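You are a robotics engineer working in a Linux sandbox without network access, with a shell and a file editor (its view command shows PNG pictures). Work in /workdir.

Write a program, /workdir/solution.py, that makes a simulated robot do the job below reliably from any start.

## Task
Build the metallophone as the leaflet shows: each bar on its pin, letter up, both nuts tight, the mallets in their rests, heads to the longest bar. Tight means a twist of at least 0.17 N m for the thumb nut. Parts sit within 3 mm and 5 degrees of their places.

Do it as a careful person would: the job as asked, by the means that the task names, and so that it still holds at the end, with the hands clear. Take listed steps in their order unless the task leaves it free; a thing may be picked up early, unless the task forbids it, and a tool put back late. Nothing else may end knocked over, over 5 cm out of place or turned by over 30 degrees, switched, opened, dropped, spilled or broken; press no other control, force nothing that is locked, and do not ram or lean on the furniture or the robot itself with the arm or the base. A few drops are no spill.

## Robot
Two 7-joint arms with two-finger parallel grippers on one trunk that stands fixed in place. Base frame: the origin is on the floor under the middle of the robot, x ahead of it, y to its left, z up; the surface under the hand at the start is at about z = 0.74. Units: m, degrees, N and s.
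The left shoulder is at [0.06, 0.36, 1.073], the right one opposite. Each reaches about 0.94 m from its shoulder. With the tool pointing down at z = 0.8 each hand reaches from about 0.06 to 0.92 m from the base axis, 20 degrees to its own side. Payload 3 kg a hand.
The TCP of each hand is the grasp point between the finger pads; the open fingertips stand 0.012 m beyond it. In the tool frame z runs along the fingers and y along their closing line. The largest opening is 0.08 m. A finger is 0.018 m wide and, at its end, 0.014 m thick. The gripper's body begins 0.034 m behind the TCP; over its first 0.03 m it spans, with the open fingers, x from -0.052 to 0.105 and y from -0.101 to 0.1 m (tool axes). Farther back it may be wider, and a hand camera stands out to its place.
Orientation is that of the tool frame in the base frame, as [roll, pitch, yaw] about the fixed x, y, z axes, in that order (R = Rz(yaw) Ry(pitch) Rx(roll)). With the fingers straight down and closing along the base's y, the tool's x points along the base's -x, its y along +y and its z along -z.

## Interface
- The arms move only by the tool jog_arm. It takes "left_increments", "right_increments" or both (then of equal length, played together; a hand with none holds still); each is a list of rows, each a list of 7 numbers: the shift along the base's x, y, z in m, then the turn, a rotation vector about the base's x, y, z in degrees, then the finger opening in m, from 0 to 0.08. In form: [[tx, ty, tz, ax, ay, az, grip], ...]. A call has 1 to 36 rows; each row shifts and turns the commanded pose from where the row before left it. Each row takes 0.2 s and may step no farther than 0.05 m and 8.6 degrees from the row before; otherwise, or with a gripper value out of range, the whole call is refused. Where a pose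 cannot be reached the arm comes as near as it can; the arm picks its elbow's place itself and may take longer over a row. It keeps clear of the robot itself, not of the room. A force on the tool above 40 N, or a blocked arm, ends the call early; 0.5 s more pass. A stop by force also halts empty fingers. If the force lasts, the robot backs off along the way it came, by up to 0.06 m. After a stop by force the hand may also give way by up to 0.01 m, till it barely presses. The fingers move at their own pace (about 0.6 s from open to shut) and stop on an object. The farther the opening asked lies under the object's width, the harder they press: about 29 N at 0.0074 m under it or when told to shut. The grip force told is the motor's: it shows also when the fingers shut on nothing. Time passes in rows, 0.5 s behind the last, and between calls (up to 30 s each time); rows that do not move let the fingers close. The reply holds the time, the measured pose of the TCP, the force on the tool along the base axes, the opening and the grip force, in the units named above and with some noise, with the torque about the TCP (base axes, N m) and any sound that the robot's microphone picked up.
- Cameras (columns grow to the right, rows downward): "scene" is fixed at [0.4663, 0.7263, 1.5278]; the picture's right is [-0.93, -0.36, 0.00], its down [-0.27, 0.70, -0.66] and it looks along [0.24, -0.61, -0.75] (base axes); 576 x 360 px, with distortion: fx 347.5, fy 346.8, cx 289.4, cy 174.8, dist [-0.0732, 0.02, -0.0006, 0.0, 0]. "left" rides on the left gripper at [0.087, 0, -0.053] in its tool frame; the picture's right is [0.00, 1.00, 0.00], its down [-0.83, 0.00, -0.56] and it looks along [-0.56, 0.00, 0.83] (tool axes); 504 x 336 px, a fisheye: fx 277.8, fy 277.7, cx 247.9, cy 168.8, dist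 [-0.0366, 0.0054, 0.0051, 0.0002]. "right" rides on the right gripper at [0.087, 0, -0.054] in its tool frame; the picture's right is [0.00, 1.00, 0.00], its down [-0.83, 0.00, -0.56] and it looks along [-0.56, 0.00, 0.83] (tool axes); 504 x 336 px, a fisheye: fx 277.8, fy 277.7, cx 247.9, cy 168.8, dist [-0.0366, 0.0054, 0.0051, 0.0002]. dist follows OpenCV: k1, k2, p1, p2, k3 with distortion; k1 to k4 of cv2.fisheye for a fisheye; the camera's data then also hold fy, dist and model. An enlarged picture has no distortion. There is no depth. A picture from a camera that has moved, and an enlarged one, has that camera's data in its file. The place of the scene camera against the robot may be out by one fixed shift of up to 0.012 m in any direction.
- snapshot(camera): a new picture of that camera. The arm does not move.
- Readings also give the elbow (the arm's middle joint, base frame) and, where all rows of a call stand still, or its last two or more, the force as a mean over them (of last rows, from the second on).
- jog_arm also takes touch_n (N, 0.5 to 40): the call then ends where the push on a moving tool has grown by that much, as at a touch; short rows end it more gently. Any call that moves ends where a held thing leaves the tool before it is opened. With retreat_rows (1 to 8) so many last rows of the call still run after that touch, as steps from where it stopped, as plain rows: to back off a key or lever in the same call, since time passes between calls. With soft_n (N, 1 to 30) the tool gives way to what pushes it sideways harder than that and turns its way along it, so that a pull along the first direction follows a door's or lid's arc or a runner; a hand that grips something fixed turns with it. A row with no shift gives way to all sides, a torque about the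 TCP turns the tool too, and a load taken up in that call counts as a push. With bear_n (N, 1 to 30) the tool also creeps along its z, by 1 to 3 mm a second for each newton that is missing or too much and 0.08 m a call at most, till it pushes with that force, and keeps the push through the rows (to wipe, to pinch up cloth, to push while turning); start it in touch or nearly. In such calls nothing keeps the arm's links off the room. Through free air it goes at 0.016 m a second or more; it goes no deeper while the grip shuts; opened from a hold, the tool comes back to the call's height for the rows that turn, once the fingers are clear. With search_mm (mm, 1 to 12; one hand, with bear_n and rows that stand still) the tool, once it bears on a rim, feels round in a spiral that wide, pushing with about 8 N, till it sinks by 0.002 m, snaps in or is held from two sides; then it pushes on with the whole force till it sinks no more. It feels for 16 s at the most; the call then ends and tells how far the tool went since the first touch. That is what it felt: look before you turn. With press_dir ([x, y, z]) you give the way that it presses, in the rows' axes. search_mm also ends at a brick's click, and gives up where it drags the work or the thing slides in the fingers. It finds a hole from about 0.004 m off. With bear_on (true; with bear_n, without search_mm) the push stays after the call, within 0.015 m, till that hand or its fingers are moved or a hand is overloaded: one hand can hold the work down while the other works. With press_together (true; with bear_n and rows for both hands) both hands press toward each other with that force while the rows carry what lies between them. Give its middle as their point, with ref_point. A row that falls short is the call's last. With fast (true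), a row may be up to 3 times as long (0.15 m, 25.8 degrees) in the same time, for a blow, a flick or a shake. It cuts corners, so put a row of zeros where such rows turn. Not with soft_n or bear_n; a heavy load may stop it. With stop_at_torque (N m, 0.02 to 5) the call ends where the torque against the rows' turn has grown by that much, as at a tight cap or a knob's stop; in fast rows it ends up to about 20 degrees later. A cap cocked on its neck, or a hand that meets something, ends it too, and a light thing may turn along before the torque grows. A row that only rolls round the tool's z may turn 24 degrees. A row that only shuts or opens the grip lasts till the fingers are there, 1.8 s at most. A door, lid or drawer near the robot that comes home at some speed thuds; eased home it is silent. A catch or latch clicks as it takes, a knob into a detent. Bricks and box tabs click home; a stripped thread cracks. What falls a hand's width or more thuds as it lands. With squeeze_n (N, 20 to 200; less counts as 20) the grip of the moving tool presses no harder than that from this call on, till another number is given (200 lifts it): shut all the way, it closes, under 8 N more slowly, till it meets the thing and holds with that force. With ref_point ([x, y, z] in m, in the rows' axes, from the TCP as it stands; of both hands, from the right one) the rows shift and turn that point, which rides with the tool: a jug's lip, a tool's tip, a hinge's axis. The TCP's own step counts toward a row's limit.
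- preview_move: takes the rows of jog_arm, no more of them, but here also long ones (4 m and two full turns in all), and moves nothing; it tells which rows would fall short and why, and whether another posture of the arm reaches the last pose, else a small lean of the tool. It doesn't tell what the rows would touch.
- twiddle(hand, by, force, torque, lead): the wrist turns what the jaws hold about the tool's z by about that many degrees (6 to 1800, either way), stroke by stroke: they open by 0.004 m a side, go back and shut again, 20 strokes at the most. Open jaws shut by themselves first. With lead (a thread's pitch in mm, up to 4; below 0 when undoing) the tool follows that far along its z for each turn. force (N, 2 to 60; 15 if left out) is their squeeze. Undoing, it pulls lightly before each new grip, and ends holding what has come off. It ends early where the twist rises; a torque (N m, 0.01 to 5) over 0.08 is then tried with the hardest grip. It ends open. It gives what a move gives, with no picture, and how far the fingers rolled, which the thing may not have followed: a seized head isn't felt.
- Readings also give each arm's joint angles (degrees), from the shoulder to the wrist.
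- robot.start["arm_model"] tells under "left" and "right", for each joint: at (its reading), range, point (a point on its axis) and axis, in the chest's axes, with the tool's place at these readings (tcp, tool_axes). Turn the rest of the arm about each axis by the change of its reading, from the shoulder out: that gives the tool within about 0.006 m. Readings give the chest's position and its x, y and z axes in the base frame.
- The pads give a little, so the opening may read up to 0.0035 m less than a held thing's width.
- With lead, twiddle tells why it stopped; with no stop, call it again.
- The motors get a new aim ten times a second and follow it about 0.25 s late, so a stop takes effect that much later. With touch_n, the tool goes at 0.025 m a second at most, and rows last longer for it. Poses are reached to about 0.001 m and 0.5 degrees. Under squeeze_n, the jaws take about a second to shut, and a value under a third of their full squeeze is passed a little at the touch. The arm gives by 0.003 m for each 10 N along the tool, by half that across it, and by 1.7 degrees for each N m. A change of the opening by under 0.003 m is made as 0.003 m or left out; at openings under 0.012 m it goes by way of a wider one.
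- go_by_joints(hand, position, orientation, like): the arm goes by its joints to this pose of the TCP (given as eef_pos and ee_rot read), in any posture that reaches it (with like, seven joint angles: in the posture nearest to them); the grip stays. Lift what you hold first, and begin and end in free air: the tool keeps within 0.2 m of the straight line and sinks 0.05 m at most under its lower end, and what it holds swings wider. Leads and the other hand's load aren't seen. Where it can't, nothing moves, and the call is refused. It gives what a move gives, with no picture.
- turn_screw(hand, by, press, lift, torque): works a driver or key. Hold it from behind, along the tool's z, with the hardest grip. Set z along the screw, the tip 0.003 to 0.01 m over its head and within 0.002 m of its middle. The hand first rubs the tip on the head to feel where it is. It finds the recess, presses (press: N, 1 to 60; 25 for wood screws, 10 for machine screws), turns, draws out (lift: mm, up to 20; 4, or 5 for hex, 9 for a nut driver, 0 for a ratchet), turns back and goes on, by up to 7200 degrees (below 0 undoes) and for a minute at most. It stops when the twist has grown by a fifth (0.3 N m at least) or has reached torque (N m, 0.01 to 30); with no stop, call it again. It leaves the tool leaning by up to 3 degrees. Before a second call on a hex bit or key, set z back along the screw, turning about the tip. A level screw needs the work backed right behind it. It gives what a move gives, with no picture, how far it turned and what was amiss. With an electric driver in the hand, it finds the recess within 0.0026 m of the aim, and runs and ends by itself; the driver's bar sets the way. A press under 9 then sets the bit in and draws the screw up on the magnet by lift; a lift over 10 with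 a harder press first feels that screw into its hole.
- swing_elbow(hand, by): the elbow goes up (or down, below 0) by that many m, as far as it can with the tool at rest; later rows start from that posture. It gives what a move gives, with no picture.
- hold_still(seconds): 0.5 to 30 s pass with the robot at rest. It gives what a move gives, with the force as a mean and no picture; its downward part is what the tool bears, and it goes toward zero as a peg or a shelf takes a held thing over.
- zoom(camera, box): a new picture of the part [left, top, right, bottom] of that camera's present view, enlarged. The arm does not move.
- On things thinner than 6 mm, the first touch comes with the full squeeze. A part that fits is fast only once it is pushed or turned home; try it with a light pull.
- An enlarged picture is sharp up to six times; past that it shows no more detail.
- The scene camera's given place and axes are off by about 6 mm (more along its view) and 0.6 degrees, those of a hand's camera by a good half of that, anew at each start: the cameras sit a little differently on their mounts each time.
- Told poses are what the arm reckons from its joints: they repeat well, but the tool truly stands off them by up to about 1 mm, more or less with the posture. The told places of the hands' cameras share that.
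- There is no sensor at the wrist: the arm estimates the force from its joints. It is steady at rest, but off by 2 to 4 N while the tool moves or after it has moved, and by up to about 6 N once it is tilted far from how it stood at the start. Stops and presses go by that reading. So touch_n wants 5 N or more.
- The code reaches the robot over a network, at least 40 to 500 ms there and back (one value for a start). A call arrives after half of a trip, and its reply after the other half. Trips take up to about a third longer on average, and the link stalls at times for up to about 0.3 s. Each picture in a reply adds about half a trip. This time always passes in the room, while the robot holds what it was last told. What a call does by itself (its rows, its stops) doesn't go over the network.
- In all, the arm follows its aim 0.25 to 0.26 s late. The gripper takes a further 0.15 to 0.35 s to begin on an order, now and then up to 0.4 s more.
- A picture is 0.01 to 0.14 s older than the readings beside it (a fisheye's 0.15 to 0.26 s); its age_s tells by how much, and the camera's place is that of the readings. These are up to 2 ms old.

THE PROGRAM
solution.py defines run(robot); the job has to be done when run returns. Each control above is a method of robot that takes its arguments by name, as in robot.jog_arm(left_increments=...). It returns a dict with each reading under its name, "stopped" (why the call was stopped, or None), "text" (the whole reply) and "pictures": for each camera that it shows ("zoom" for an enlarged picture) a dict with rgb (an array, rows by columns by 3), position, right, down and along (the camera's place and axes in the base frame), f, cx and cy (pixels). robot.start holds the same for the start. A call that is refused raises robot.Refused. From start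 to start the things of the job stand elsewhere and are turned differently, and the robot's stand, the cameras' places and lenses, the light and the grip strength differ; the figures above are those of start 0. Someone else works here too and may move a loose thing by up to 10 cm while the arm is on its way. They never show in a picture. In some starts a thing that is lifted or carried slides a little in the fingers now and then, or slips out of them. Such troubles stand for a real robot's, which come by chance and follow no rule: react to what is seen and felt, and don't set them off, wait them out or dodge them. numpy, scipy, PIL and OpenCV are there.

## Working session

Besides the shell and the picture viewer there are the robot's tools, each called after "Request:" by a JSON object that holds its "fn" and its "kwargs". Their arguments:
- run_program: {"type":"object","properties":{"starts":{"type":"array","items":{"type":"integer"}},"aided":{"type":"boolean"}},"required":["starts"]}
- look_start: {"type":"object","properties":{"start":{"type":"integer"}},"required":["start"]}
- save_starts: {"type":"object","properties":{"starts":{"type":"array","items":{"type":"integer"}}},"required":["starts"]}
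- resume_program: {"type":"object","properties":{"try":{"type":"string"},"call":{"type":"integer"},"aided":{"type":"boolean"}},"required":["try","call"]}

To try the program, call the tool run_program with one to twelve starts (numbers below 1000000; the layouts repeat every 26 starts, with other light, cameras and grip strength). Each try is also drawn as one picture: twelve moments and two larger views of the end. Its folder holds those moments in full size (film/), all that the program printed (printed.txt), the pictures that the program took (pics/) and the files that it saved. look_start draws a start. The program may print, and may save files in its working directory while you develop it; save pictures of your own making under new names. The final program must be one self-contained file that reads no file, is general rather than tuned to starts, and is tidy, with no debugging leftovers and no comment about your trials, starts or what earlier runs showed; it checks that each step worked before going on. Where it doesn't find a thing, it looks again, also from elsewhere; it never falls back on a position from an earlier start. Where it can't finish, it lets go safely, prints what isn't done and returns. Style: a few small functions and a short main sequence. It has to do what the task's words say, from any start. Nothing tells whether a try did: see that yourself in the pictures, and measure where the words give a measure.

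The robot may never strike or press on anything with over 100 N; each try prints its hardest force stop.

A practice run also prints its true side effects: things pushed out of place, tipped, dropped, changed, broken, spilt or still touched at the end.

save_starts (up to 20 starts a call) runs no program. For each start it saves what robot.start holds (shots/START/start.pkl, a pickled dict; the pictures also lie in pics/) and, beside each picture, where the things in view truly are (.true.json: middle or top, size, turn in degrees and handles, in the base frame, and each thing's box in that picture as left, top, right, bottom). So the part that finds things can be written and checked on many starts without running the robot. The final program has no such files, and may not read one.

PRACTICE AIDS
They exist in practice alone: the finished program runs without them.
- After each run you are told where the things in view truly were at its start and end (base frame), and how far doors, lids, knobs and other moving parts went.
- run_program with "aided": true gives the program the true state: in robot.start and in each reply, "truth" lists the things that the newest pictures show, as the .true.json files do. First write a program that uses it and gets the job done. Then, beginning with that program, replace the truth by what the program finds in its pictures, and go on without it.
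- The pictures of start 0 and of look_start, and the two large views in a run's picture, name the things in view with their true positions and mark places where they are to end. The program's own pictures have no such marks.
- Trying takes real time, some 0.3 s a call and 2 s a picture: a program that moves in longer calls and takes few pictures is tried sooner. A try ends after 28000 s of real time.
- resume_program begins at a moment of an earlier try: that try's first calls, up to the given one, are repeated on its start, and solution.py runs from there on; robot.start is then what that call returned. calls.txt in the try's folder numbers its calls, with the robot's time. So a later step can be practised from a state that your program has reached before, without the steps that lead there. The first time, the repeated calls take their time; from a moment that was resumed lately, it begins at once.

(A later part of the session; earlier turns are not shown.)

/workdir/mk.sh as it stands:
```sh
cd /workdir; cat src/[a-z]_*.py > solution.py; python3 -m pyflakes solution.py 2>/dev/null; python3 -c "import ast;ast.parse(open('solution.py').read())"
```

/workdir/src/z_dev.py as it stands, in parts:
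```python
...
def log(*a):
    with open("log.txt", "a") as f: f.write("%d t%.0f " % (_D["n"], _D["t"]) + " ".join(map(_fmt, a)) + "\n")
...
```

```bash
cd /workdir && cat src/a_geom.py src/b_model.py src/c_parts.py
```

```text
"""Builds the metallophone as its leaflet shows, with the two hand cameras as the only sensors of place.

Every part is an edge model that is fitted to pictures. A part's own axes are: x along it (toward
a bar's hole or a mallet's head), z up, origin in the middle of its underside. Poses are 4 x 4
matrices in the base frame, in metres; the drawings of the parts are in millimetres.
"""
from contextlib import suppress
from itertools import product

import cv2
import numpy as np
from scipy.spatial.transform import Rotation

MM = 1e-3
TABLE = 0.74
UP = np.array([0.0, 0.0, 1.0])


# ---------------------------------------------------------------- poses

def pose(at=(0, 0, 0), yaw=0.0, pitch=0.0, roll=0.0):
    T = np.eye(4)
    T[:3, :3] = Rotation.from_euler("xyz", [roll, pitch, yaw], degrees=True).as_matrix()
    T[:3, 3] = at
    return T


def pose_mm(x=0.0, y=0.0, z=0.0, **turn):
    return pose(np.array([x, y, z]) * MM, **turn)


def twist(step):
    """The pose of a shift and a rotation vector (m, rad)."""
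    T = pose(step[:3])
    T[:3, :3] = Rotation.from_rotvec(step[3:]).as_matrix()
    return T


def gap(A, B):
    """The shift and rotation vector that lead from A to B, in A's axes."""
    D = inv(A) @ B
    return np.r_[D[:3, 3], Rotation.from_matrix(D[:3, :3]).as_rotvec()]


def inv(T):
    return np.linalg.inv(T)


def apply(T, points):
    return np.asarray(points) @ T[:3, :3].T + T[:3, 3]


def raised(T, dz):
    return pose((0, 0, dz)) @ T


def yaw_of(T):
    return np.degrees(np.arctan2(T[1, 0], T[0, 0]))


def tilt_of(T):
    return np.degrees(np.arccos(np.clip(T[2, 2], -1, 1)))


def settled(T):
    """The pose made level, unless it truly leans."""
    return pose(T[:3, 3], yaw_of(T)) if tilt_of(T) < 4 else T


def wrap(angle):
    return (angle + 180) % 360 - 180


def unit(v):
    return v / (np.linalg.norm(v, axis=-1, keepdims=True) + 1e-12)


def spread(mm, degrees):
    """Standard deviations of a pose: three shifts, three turns."""
    return np.r_[np.broadcast_to(mm, 3) * MM, np.radians(np.broadcast_to(degrees, 3))]


# ---------------------------------------------------------------- drawings of the parts

class Model:
    """A part as points along its edges, boxes that make up its bulk, and patches of its paint.

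    An edge row holds: place, tangent, radius (of a round body's outline), the normals of the face
    that the edge bounds and of the face beyond it. `paint` tells the colour inside each edge.
    """

    def __init__(self):
        self.rows, self.paint, self.boxes, self.patches = np.zeros((0, 13)), np.zeros(0, object), [], []

    def add(self, paint, place, tangent, radius=0.0, face=(0, 0, 0), beyond=(0, 0, 0)):
        place = np.atleast_2d(place) * MM
        columns = [np.broadcast_to(v, (len(place), n)) for v, n in
                   ((unit(np.asarray(tangent, float)), 3), (radius * MM, 1), (face, 3), (beyond, 3))]
        self.rows = np.vstack([self.rows, np.hstack([place] + columns)])
        self.paint = np.r_[self.paint, [paint] * len(place)]

    def line(self, paint, a, b, step, **more):
        a, b = np.asarray(a, float), np.asarray(b, float)
        n = max(4, round(np.linalg.norm(b - a) / step))
        self.add(paint, a + np.outer((np.arange(n) + 0.5) / n, b - a), b - a, **more)

    def solid(self, middle, size, yaw=0.0):
        self.boxes.append((pose_mm(*middle, yaw=yaw), np.array(size) * MM / 2))

    def box(self, paint, middle, size, yaw=0.0, step=4.0, flat=False):
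        """A box; with `flat`, only the rim of its top."""
        self.solid(middle, size, yaw)
        axes = pose(yaw=yaw)[:3, :3].T
        sides = [(s * axes[i], size[i] / 2, i) for i in range(3) for s in (1, -1)]
        for face, depth, i in sides[4:5] if flat else sides:
            for beyond, width, j in sides:
                if i != j:
                    centre = middle + face * depth + beyond * width
                    half = np.cross(face, beyond) * size[3 - i - j] / 2
                    self.line(paint, centre - half, centre + half, step, face=face, beyond=-face if flat else beyond)

    def circle(self, paint, middle, radius, count=16, rim=None):
        """A level circle: a hole, or the "top" or "foot" rim of a cylinder."""
        turn = (np.arange(count) + 0.5) * 2 * np.pi / count
        out = np.c_[np.cos(turn), np.sin(turn), 0 * turn]
        face, beyond = {None: (UP, -UP), "top": (UP, out), "foot": (out, -UP)}[rim]
        self.add(paint, middle + radius * out, np.cross(UP, out), face=face, beyond=beyond)

    def rod(self, paint, a, b, radius, step):
        self.line(paint, a, b, step, radius=radius)
        self.line(paint, b, a, step, radius=radius)

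    def post(self, paint, x, y, foot, shoulder, tip, radius):
        """An upright cylinder with a tapered tip."""
        self.rod(paint, (x, y, foot), (x, y, shoulder), radius, 2.0)
        self.circle(paint, (x, y, foot), radius, 12, "foot")
        self.solid((x, y, (foot + tip) / 2), (1.4 * radius, 1.4 * radius, tip - foot))

    def ball(self, paint, middle, radius, count=32):
        turn = np.arange(count) * 2 * np.pi / count
        self.add(paint, np.tile(middle, (count, 1)), np.c_[np.cos(turn), np.sin(turn), 0 * turn], radius)
        self.solid(middle, [1.4 * radius] * 3)

    def patch(self, paint, middle, size, weight=1.0, yaw=0.0, margin=4.0):
        """A level patch to search for: for each of its four sides, spots just inside and just outside."""
        inner, outer = np.maximum(np.array(size) / 2 - margin, 1.5), np.array(size) / 2 + margin
        long, short = np.linspace(-1, 1, 3 + int(size[0] ** 0.5 / 2)) * inner[0], np.array([-1, 0, 1]) * inner[1]
        sides = ([[[(x, s * edge[1], 0) for x in long] for edge in (inner, outer)] for s in (-1, 1)]
                 + [[[(s * edge[0], y, 0) for y in short] for edge in (inner, outer)] for s in (-1, 1)])
        T = pose_mm(*middle, yaw=yaw)
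        self.patches.append((paint, T[2, 3], weight, [apply(T, np.array(side) * MM) for side in sides]))

    def solids(self, T):
        return [(T @ box, half) for box, half in self.boxes]

    def join(self, other, T):
        """Takes in another model that stands at T."""
        rows = other.rows.copy()
        for i in (0, 3, 7, 10):
            rows[:, i:i + 3] = rows[:, i:i + 3] @ T[:3, :3].T + T[:3, 3] * (i == 0)
        self.rows, self.paint = np.vstack([self.rows, rows]), np.r_[self.paint, other.paint]
        self.boxes += other.solids(T)

    def edges(self, T, view, hiders=()):
        """The edge points that show in the view: place, outward direction, paint, and whether on the outline."""
        R, eye = T[:3, :3].T, view.eye
        place, tangent = apply(T, self.rows[:, :3]), self.rows[:, 3:6] @ R
        sight = unit(place - eye)
        out = unit(np.cross(sight, tangent))
        place = place + out * self.rows[:, 6:7]
        shows = view.shows(place, 6) & (np.sum(self.rows[:, 7:10] @ R * sight, 1) <= 0)
        outline = np.sum(self.rows[:, 10:13] @ R * sight, 1) >= 0
        for boxes, margin in ((view.hand, 2.0), (self.solids(T), -0.3), (hiders, 1.0)):
            shows[shows] = ~hidden(place[shows], eye, boxes, margin * MM)
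        return place[shows], out[shows], self.paint[shows], outline[shows]


def hidden(points, eye, boxes, margin):
    """Whether the line from `eye` to each point runs through one of the boxes."""
    hit = np.zeros(len(points), bool)
    for T, half in boxes:
        start, ray = (eye - T[:3, 3]) @ T[:3, :3], (points - eye) @ T[:3, :3] + 1e-12
        a, b = (-half - margin - start) / ray, (half + margin - start) / ray
        enter, leave = np.minimum(a, b).max(1), np.maximum(a, b).min(1)
        hit |= (enter < leave) & (enter < 1) & (leave > 0)
    return hit


BARS = dict(red=150.0, orange=141.4, yellow=134.2, green=130.0, teal=122.6, blue=116.0, purple=109.0, white=106.0)
HOLE = 0.276                    # a bar's hole lies this share of its length from its middle
PITCH, STUD_X, STUD_Y = 38.0, 170.0, 72.0
WALL_Y, WALL_SLOPE = 1.3, 0.091  # the frame's slanting front wall
WALL_YAW = np.degrees(np.arctan(WALL_SLOPE))


def draw_frame():
    """x runs from the longest bar's end to the shortest's, y toward the studs."""
    m = Model()
    m.box("wood", (0, 0, 5), (370, 220, 10), step=8)
    m.box("wood", (0, STUD_Y, 22), (370, 22, 24), step=8)
    m.box("wood", (0, WALL_Y, 27.5), (370, 14, 35), WALL_YAW, step=12, flat=True)
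    m.box("felt", (0, WALL_Y, 46.5), (321.3, 10, 3), WALL_YAW, flat=True)
    for x in np.arange(-4, 5) * PITCH:
        m.post("black", x, WALL_Y + WALL_SLOPE * x, 48, 56, 60, 3.9)
    for end in (-1, 1):
        m.solid((end * 179, 35 + end * 8, 25), (12, 70 - end * 16, 30))
        m.solid((end * STUD_X, STUD_Y, 61.5), (4.2, 4.2, 55))
        m.rod("steel", (end * STUD_X, STUD_Y, 50), (end * STUD_X, STUD_Y, 87), 3.0, 2.0)
    for x in (-85, 50):
        m.box("wood", (x, -80, 17), (10, 58.8, 14), step=6)
        for y, width in ((-104.6, 5.5), (-80, 16.7), (-55.4, 5.5)):
            m.box("wood", (x, y, 28), (10, width, 8), flat=True)
    m.patch("wood", (0, 0, 15), (370, 220), 0.5, margin=14)
    m.patch("felt", (0, WALL_Y, 48), (321, 10), 0.5, WALL_YAW)
    return m


def draw_rail():
    m = Model()
    m.box("wood", (0, 0, 5.4), (312, 18, 10.8))
    m.box("felt", (0, 0, 12.4), (312, 12, 3.2), flat=True)
    for end in (-1, 1):
        m.box("wood", (end * STUD_X, 0, 16.5), (28, 18, 33))
        m.circle("black", (end * STUD_X, 0, 33), 3.75)
        m.patch("wood", (end * STUD_X, 0, 28), (28, 18), 0.2)
    for x in (np.arange(8) - 3.5) * PITCH:
        m.post("black", x, 0, 14, 26, 29.5, 2.0)
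    m.patch("felt", (0, 0, 14), (312, 12), 0.6)
    return m


def draw_strip():
    m = Model()
    m.box("walnut", (0, 0, 5), (368, 18, 10))
    for end in (-1, 1):
        m.circle("black", (end * STUD_X, 0, 10), 3.75)
    m.patch("walnut", (0, 0, 10), (368, 18))
    return m


def draw_bar(colour):
    m, length = Model(), BARS[colour]
    m.box(colour, (0, 0, 3), (length, 25, 6), step=3)
    m.circle("hole", (HOLE * length, 0, 6), 3.13)
    m.patch(colour, (0, 0, 6), (length, 25), margin=3.5)
    return m


def draw_nut():
    """A twelve-sided disc on a collar that doesn't show."""
    m = Model()
    m.circle("brass", (0, 0, 13), 12.3, 36, "top")
    m.circle("brass", (0, 0, 3.9), 12.3, 36, "foot")
    m.circle("hole", (0, 0, 13), 3.2)
    m.solid((0, 0, 8.45), (17, 17, 9.1))
    m.patch("brass", (0, 0, 10), (20, 20), margin=5)
    return m


def draw_mallet():
    """The origin lies on the shaft's axis."""
    m = Model()
    m.rod("birch", (-115, 0, 0), (92, 0, 0), 4.0, 4.0)
    m.line("birch", (-115, 2, 3.7), (-115, -2, 3.7), 1.0)
    m.solid((-11.5, 0, 0), (207, 5.6, 5.6))
    m.ball("red", (104, 0, 0), 11.0)
    m.patch("red", (104, 0, 0), (19, 19), 0.6, margin=5)
    m.patch("birch", (-11, 0, 0), (208, 8), 0.4)
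    return m


def draw_stud():
    m = Model()
    m.rod("steel", (0, 0, 1), (0, 0, 9.5), 3.05, 1.0)
    m.circle("steel", (0, 0, 0), 3.05, 16, "foot")
    m.circle("steel", (0, 0, 12), 2.0, 16, "top")
    return m


class Part:
    """A part: how it is held, where it belongs on the frame, and where it was last seen.

    Lengths are in mm. The fingertips go down to one of the heights `tips` at one of the places `holds`
    along it, the best first. It is lined up `hover` over its seat. `rest` is a place on the frame that
    both hands reach, `sights` are places along it that want a close look, `turns` leave it looking the same.
    """

    def __init__(self, name, model, width, tips, holds, seat=None, rest=None, hover=0, sights=(), turns=(0,)):
        self.name, self.model, self.width, self.tips, self.holds = name, model, width * MM, tips, holds
        self.seat, self.rest, self.hover, self.sights, self.turns = seat, rest, hover * MM, sights, turns
        self.kind, self.pose, self.seated = name.split()[-1], None, False
        self.sure = 0.4 if self.kind in ("frame", "strip") else 0.5     # the least support of a true fit; their edges are faint


def list_parts():
    """In the leaflet's order."""
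    on_rests, ends = pose_mm(0, -80, 32), (-STUD_X, STUD_X)
    parts = [Part("pin rail", draw_rail(), 18, (-6, 0.5), (19, -19, 57, -57, 95, -95), pose_mm(0, STUD_Y, 34), on_rests, 61,
                  turns=(0, 180))]
    for i, (colour, length) in enumerate(BARS.items()):
        seat = pose_mm((i - 3.5) * PITCH, STUD_Y - HOLE * length, 48, yaw=90)
        parts.append(Part(colour + " bar", draw_bar(colour), 25, (-1, 0.4, 2.5), (0, -12, 12, -25, 25), seat,
                          pose_mm(125, -78, 10, yaw=90), 20))
    parts.append(Part("keeper strip", draw_strip(), 18, (-6, 0.5, 4), (0, -30, 30, -60, 60), pose_mm(0, STUD_Y, 67), on_rests, 28,
                      ends, (0, 180)))
    for x in ends:
        parts.append(Part("thumb nut", draw_nut(), 24.5, (3.2, 8.5), (0,), pose_mm(x, STUD_Y, 77), pose_mm(120, -65, 10), 22,
                          turns=range(0, 360, 30)))
    for y in (-65, -95):
        seat = pose_mm(0, y, 28, yaw=180)
        parts.append(Part("mallet", draw_mallet(), 8, (-10, -3.5), (30, 10, -10, -25, 55), seat, seat, 14, (104,)))
    return parts
```

```bash
cd /workdir && cat src/d_view.py src/z_dev.py; cat res.sh summ.sh ed.py; ls runs | tail -30
```

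```text
# ---------------------------------------------------------------- pictures

# log(R/G), log(B/G) and log brightness
PAINTS = dict(red=(1.02, -0.12, 4.15), orange=(0.6, -0.74, 4.45), yellow=(0.19, -1.12, 4.55), green=(-0.59, -0.65, 4.3),
              teal=(-0.83, -0.05, 4.45), blue=(-0.3, 0.52, 4.3), purple=(0.47, 0.65, 4.5), white=(0.05, -0.08, 5.0),
              wood=(0.4, -0.53, 4.4), felt=(0.82, -0.04, 4.0), walnut=(0.29, -0.22, 3.75), birch=(0.13, -0.26, 4.8),
              brass=(0.27, -1.08, 4.25), black=(0.05, 0.0, 3.2), grey=(0.0, 0.01, 4.1))
GLOSS = dict(brass=[(0.03, -0.75, 5.25), (0.0, -0.04, 5.7)], walnut=[(0.19, -0.13, 3.85)])    # where they mirror the light


class Camera:
    """What is learnt about a camera: how it sits on its mount against the place that is told, and its colour cast."""

    def __init__(self):
        self.mount, self.cast = np.eye(4), np.zeros(3)

    def balance(self, views):
        """Shifts the cast till the table, the frame and the trays in the views have their known colours."""
        tints = np.vstack([view.tints[:220:4, 100:400:4].reshape(-1, 3) for view in views])
        for _ in range(12):
            weights = {paint: likeness(tints - self.cast, PAINTS[paint]) ** 3 for paint in ("birch", "wood", "grey")}
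            self.cast = np.mean([w @ (tints - PAINTS[paint]) / w.sum() for paint, w in weights.items()], 0)


def likeness(tints, paint):
    """How much each tint looks like the paint (0 to 1); hue counts most, as gloss pales a colour."""
    u, v, _ = paint
    du, dv, light = np.moveaxis(tints - paint, -1, 0)
    depth = np.hypot(u, v)
    paler = (du * u + dv * v) / depth / max(0.085, 0.35 * depth)
    hue = (du * v - dv * u) / depth / max(0.085, 0.17 * depth)
    return (1 / (1 + paler ** 2 + hue ** 2 + (light / 0.6) ** 2)).astype(np.float32)


def told_pose(picture):
    T = pose(picture["position"])
    T[:3, :3] = Rotation.from_matrix(np.array([picture["right"], picture["down"], picture["along"]]).T).as_matrix()
    return T


def project(lens, T, points):
    q = (points - T[:3, 3]) @ T[:3, :3]
    if lens.get("model") == "fisheye":
        side = np.hypot(q[..., 0], q[..., 1]) + 1e-12
        angle = np.arctan2(side, q[..., 2])
        scale = angle * np.polyval([*lens["dist"][::-1], 1], angle ** 2) / side
    else:
        scale = 1 / np.maximum(q[..., 2], 1e-6)
    return q[..., :2] * scale[..., None] * (lens["f"], lens.get("fy", lens["f"])) + (lens["cx"], lens["cy"])


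class View:
    """One picture, with the boxes of the hand that stand in it."""

    def __init__(self, picture, camera, hand=()):
        self.lens, self.camera, self.hand, self.told = picture, camera, list(hand), told_pose(picture)
        self.rgb = cv2.GaussianBlur(picture["rgb"].astype(np.float32), (0, 0), 0.7)
        r, g, b = np.moveaxis(np.log(cv2.GaussianBlur(self.rgb, (0, 0), 0.8) + 4), 2, 0)
        self.tints, self.likenesses = np.dstack([r - g, b - g, (r + g + b) / 3]), {}

    @property
    def pose(self):
        return self.told @ self.camera.mount

    @property
    def eye(self):
        return self.pose[:3, 3]

    def pixels(self, points):
        return project(self.lens, self.pose, points)

    def shows(self, points, border=3):
        uv = self.pixels(points)
        return np.all((uv > border) & (uv < np.array(self.rgb.shape[1::-1]) - 1 - border), -1)

    def read(self, image, points):
        """The image's values at a two-dimensional array of points."""
        uv = self.pixels(points).astype(np.float32)
        return cv2.remap(image, uv[..., 0], uv[..., 1], cv2.INTER_LINEAR, borderMode=cv2.BORDER_REPLICATE)

    def likeness(self, paint):
        if paint not in self.likenesses:
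            looks = [PAINTS[paint]] + GLOSS.get(paint, [])
            self.likenesses[paint] = np.max([likeness(self.tints - self.camera.cast, look) for look in looks], 0)
        return self.likenesses[paint]


def find_edges(view, model, T, reach, hiders=()):
    """Looks across each of the model's edges for the nearest strong step in colour; from afar, for its paint's end.

    Gives the edge points, their outward directions, how far out the step lies, how clear it is
    (0 to 1) and the size of a pixel there.
    """
    place, out, paint, outline = model.edges(T, view, hiders)
    by_paint = reach > 2 * MM
    keep = outline & np.isin(paint, list(PAINTS)) if by_paint else slice(None)
    place, out, paint = place[keep], out[keep], paint[keep]
    if not len(place):
        return place, out, np.zeros(0), np.zeros(0), np.zeros(0)
    pixel = 1e-5 / np.linalg.norm(view.pixels(place + 1e-5 * out) - view.pixels(place), axis=1)
    span = np.maximum(reach, 1.5 * pixel)
    count = int(np.clip(np.median(span / pixel) * 2, 4, 24))
    ticks = np.arange(-count - 1, count + 2) / count
    across = place[:, None] + (ticks * span[:, None])[..., None] * out[:, None]
    lever = (np.maximum(pixel * (1 + by_paint), span / count)[:, None] * out)[:, None]
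    along = (np.cross(out, unit(place - view.eye)) * 1.5 * pixel[:, None])[:, None]

    def fall(image, rows=slice(None)):
        return sum(view.read(image, (across + k * along - lever)[rows])
                   - view.read(image, (across + k * along + lever)[rows]) for k in range(-2, 3)) / 5

    if by_paint:
        strength = np.zeros(across.shape[:2])
        for name in set(paint):
            strength[paint == name] = 70 * np.maximum(fall(view.likeness(name), paint == name), 0)
    else:
        strength = np.linalg.norm(fall(view.rgb), axis=2)
    before, here, after = strength[:, :-2], strength[:, 1:-1], strength[:, 2:]
    merit = np.where((here >= before) & (here >= after), here / (here + 25) * np.exp(-ticks[1:-1] ** 2), 0)
    best = np.arange(len(place)), merit.argmax(1)
    bend = np.minimum(before[best] - 2 * here[best] + after[best], -1e-6)
    offset = (ticks[1:-1][best[1]] + np.clip((before[best] - after[best]) / bend / 2, -1, 1) / count) * span
    grain = 10 if by_paint else 3.5 + view.read(view.rgb, place[None])[0].mean(1) / 20
    clear = np.where(merit[best] > 0, here[best] ** 2 / (here[best] ** 2 + grain ** 2), 0)
    return place, out, offset, clear, pixel


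def leverage(T, place, out):
    """How far each edge point moves outward for a small shift or turn of T in its own axes."""
    return np.hstack([out @ T[:3, :3], np.cross(place - T[:3, 3], out) @ T[:3, :3]])


def fit(items, views, reach, hiders=(), camera=None):
    """Fits the poses of items (model, guess, spread) to the views, and with them the mount of `camera`.

    The guesses may be out by `reach` (mm).
    """
    guesses = [guess for _, guess, _ in items] + ([camera.mount] if camera else [])
    firmness = np.concatenate([s for _, _, s in items] + ([spread(5, 0.5)] if camera else [])) ** -2
    poses = guesses
    for reach in [reach * MM] + [r * MM for r in (14, 9, 6, 4, 3, 2, 1.4, 0.9, 0.6) if r <= reach]:
        rows, offsets, weights, scatter = [], [], [], []
        for view in views:
            for i, (model, _, _) in enumerate(items):
                place, out, offset, clear, pixel = find_edges(view, model, poses[i], reach, hiders)
                row = np.zeros((len(place), len(firmness)))
                row[:, 6 * i:6 * i + 6] = leverage(poses[i], place, out)
                if camera:
                    row[:, -6:] = -leverage(view.pose, place, out)
                rows.append(row)
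                offsets.append(offset)
                weights.append(clear / (0.2 * MM + reach / 3 + pixel) ** 2)
                scatter.append(np.maximum(reach / 4, pixel / 2))
        rows, offsets, weights, scatter = map(np.concatenate, (rows, offsets, weights, scatter))
        back = np.concatenate([gap(T, guess) for T, guess in zip(poses, guesses)])
        step = np.zeros(len(firmness))
        for slack in (4, 2, 1, 1, 1):
            weighted = rows.T * weights / (1 + ((offsets - rows @ step) / scatter / slack) ** 2) ** 2
            step = np.linalg.solve(weighted @ rows + np.diag(firmness), weighted @ offsets + firmness * back)
        poses = [T @ twist(s) for T, s in zip(poses, step.reshape(-1, 6))]
        if camera:
            camera.mount = poses[-1]
    return poses[:len(items)]


def support(model, T, views, hiders=()):
    """The share of the model's visible edges that the views bear out; its ends count as much as its sides."""
    found = [find_edges(view, model, T, 1.5 * MM, hiders)[1:] for view in views]
    out, offset, clear, pixel = map(np.concatenate, zip(*found))
    if len(pixel) < 15:
        return 0.0
    weight = 1 / (0.2 * MM + pixel) / np.mean(1 / (0.2 * MM + pixel))
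    borne = weight * (np.abs(offset) < 0.25 * MM + 0.6 * pixel) * np.clip(3 * clear - 0.5, 0, 1)
    ends = np.abs(out @ T[:3, 0]) > np.abs(out @ T[:3, 1])
    return (borne.mean() + min((borne[k].sum() + 3 * borne.mean()) / (weight[k].sum() + 3) for k in (ends, ~ends))) / 2


def plan(views, paint, cells):
    """How much each of a grid of points looks like the paint, mostly as seen from above it."""
    total, weight = 0.0, 1e-4
    for view in views:
        clear = view.shows(cells) & ~hidden(cells.reshape(-1, 3), view.eye, view.hand, 0.0).reshape(cells.shape[:2])
        steep = clear * unit(view.eye - cells)[..., 2] ** 8
        total, weight = total + steep * view.read(view.likeness(paint), cells), weight + steep
    return (total / weight).astype(np.float32)


def search(model, views, low, high, z, yaws, count, cell=2.5 * MM):
    """The level poses at height z, between the corners low and high, where the model's paint shows best."""
    pad = int(np.linalg.norm(model.rows[:, :2], axis=1).max() / cell) + 12
    nx, ny = ((np.array(high) - low) / cell).astype(int)
    grid = np.dstack([*np.mgrid[-pad:nx + pad, -pad:ny + pad] * cell, np.zeros((nx + 2 * pad, ny + 2 * pad))])
    scores = np.ones((len(yaws), nx, ny), np.float32)
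    for paint, level, weight, sides in model.patches:
        layer = plan(views, paint, grid + (*low, z + level))
        for score, yaw in zip(scores, yaws):
            contrast = []
            for side in sides:
                steps = np.round(apply(pose(yaw=yaw), side)[..., :2] / cell).astype(int) + pad
                inside, outside = (sum(layer[i:i + nx, j:j + ny] for i, j in spots) / len(spots) for spots in steps)
                contrast.append(inside - outside)
            blend = 0.35 * np.min(contrast[:2], 0) + 0.5 * np.min(contrast, 0) + 0.15 * np.mean(contrast, 0)
            score *= (np.maximum(blend, 0) + 0.02) ** weight
    best, turn, found = scores.max(0), scores.argmax(0), []
    for _ in range(count):
        i, j = np.unravel_index(best.argmax(), best.shape)
        found.append((best[i, j], pose((low[0] + i * cell, low[1] + j * cell, z), yaws[turn[i, j]])))
        best[max(i - 12, 0):i + 13, max(j - 12, 0):j + 13] = -1
    return found


import os, pickle, time
_D = dict(t=0, n=0, k=0, truth=[], t0=time.time())
def _fmt(a):
    if isinstance(a, np.ndarray) and a.shape == (4, 4):
        e = Rotation.from_matrix(a[:3, :3]).as_euler("xyz", degrees=True)
        return "[%.1f %.1f %.1f|%.1f %.1f %.1f]" % (*(a[:3, 3] * 1000), *e)
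    if isinstance(a, np.ndarray): return "(" + " ".join("%g" % round(float(v), 2) for v in a.ravel()) + ")"
    if isinstance(a, list): return "[" + " ".join(map(_fmt, a)) + "]"
    return str(a)
def log(*a):
    with open("log.txt", "a") as f: f.write("%d t%.0f " % (_D["n"], _D["t"]) + " ".join(map(_fmt, a)) + "\n")
def dbg_err(part, T):
    c = apply(T, (0, 0, dict(bar=3, frame=44.5, rail=16.5, strip=5, nut=6.5, mallet=0)[part.kind] * MM))
    near = [t for t in _D["truth"] if part.kind in t["name"] and "tray" not in t["name"] and (part.kind != "bar" or part.name.split()[0] in t["name"])]
    if not near: return ""
    t = min(near, key=lambda t: np.linalg.norm(c - t["centre"]))
    return "err " + _fmt(((c - t["centre"]) * 1000).round(1)) + " tilt %s" % t.get("tilt")
def dbg_fit(part, views, T, guess, sure, hiders):
    _D["k"] += 1
    log("  fit#%d" % _D["k"], part.name, round(sure, 2), T, "d", (gap(guess, T) / spread(1, 1)).round(1), dbg_err(part, T))
    ims = []
    for v in views[-2:]:
        im = np.ascontiguousarray(v.lens["rgb"][..., ::-1]).copy()
        pl, out, off, cl, px = find_edges(v, part.model, T, 0.0015, hiders)
        for p, o, c, x in zip(v.pixels(pl), off, cl, px):
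            cv2.circle(im, tuple(int(q) for q in np.round(p * 16)), 12, (0, 255, 0) if abs(o) < 2.5e-4 + .6 * x and c > .3 else (255, 0, 255), -1, cv2.LINE_AA, 4)
        ims.append(cv2.copyMakeBorder(im, 0, max(0, 504 - im.shape[0]), 0, max(0, 504 - im.shape[1]), 0)[:504, :504])
    cv2.imwrite("fit%03d.jpg" % _D["k"], np.hstack(ims))
    if _D["truth"]:
        pickle.dump(dict(name=part.name, T=T, guess=guess, hiders=hiders, truth=_D["truth"], views=[({**v.lens, "rgb": cv2.imencode(".png", v.lens["rgb"])[1]}, v.camera.mount, v.camera.cast, v.hand) for v in views]), open("fit%03d.pkl" % _D["k"], "wb"))
class _Spy:
    def __init__(s, r): s.r = r; s.start = r.start; s.Refused = r.Refused
    def __getattr__(s, name):
        def call(**k):
            out = getattr(s.r, name)(**k); _D["n"] += 1; _D["t"] = out.get("time_s", _D["t"])
            if name == "snapshot" and out.get("truth"): _D["truth"] = out["truth"]
            if out.get("stopped"): log("STOP", name, out["stopped"][:90 if "as much as was asked" in out["stopped"] else 300])
            rest = [l for l in out.get("text", "").split("\n") if not l.startswith(("stops so far", "chest", "left_", "right_", "time_s", "left joints", "right joints", "stopped", "truth")) and l.strip()]
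            if rest and name not in ("snapshot", "zoom"): log("TEXT", name, " / ".join(rest)[:500])
            return out
        return call
def dbg_checkpoint(bench, **more):
    state = dict(n=_D["n"], k=_D["k"], more=more, surroundings=bench.surroundings, parts=[(p.pose, p.seated) for p in [bench.frame] + bench.parts],
                 arms=[{**{k: v for k, v in vars(a).items() if k not in ("robot", "camera")}, "cam": vars(a.camera)} for a in bench.arms])
    pickle.dump(state, open("ck%d.pkl" % _D["n"], "wb")); log("CHECKPOINT", _D["n"])
def dbg_restore(robot, path):
    import types
    state = pickle.load(open(path, "rb"))
    bench = _Bench(types.SimpleNamespace(start=pickle.load(open("/workdir/shots/0/start.pkl", "rb"))))
    for a, d in zip(bench.arms, state["arms"]):
        vars(a.camera).update(d.pop("cam")); vars(a).update(d); a.robot = _Spy(robot)
    for p, (p.pose, p.seated) in zip([bench.frame] + bench.parts, state["parts"]): pass
    bench.surroundings = state["surroundings"]; _D.update(n=state["n"], k=state["k"], more=state["more"])
    return bench
_Bench, _run, _install = Bench, run, install
def install(bench, part):
    if part.seated and "RESUME" in globals(): return
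    log("=====", part.name); dbg_checkpoint(bench); _install(bench, part)
_tighten = tighten
def tighten(bench, nut):
    if "RESUME" in globals() and any(p.seated for p in bench.parts[bench.parts.index(nut) + 1:]): return
    _tighten(bench, nut)
_fit_all = fit_all
def fit_all(bench, parts):
    if "RESUME" in globals() and all(p.seated for p in parts): return
    _fit_all(bench, parts)
def run(robot):
    global Bench, survey, bring_frame_near
    if "RESUME" in globals():
        Bench = lambda r: dbg_restore(r, RESUME); survey = bring_frame_near = lambda b: None
    else: Bench = lambda r: _Bench(_Spy(r))
    _run(robot); log("END real", round(time.time() - _D["t0"]))
# usage: sh res.sh run ck  -> solution.py that resumes from that checkpoint
cd /workdir; sh mk.sh; echo "RESUME='$(ls -d /workdir/runs/$1_* /workdir/runs/$1 2>/dev/null | head -1)/ck$2.pkl'" >> solution.py; [ -n "$3" ] && cat $3 >> solution.py; true
# usage: sh summ.sh RUN  -> the notable lines of each log
for d in /workdir/runs/$1_*; do echo "## $(basename $d) $(tail -1 $d/log.txt | cut -c1-60) | $(tail -1 $d/printed.txt | cut -c1-100)"; grep -E "MISHAP|left the tool|sound|thud|crack|click|above 40|blocked arm|fell short|falls short" $d/log.txt | cut -c1-150 | head -${2:-12}; done
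def sub(f,a,b):
    f='/workdir/src/'+f; s=open(f).read(); assert s.count(a)==1,(f,a,s.count(a)); open(f,'w').write(s.replace(a,b))
022_start19
023_start19
024_start19
025_start0
025_start13
025_start17
025_start5
026_start13
027_start0
027_start13
027_start3
027_start5
028_start5
029_start5
030_start5
031_start1
031_start12
031_start16
031_start2
031_start23
031_start24
031_start6
031_start8
032_start16
033_start16
034_start16
035_start16
036_start16
037_start16
038_start16
```

```bash
cd /workdir && cp -r src tmp/src_038 && cat >> src/z_dev.py <<'EOF'
_comes_free = comes_free
def comes_free(arm):
    log("comes_free says", _comes_free(arm)); return True
EOF
sh mk.sh; tail -3 solution.py; df -h /workdir | tail -1; du -sh runs
```

```text
_comes_free = comes_free
def comes_free(arm):
    log("comes_free says", _comes_free(arm)); return True
/dev/vda        252G  6.6G   75G   9% /
5.1G	runs
```

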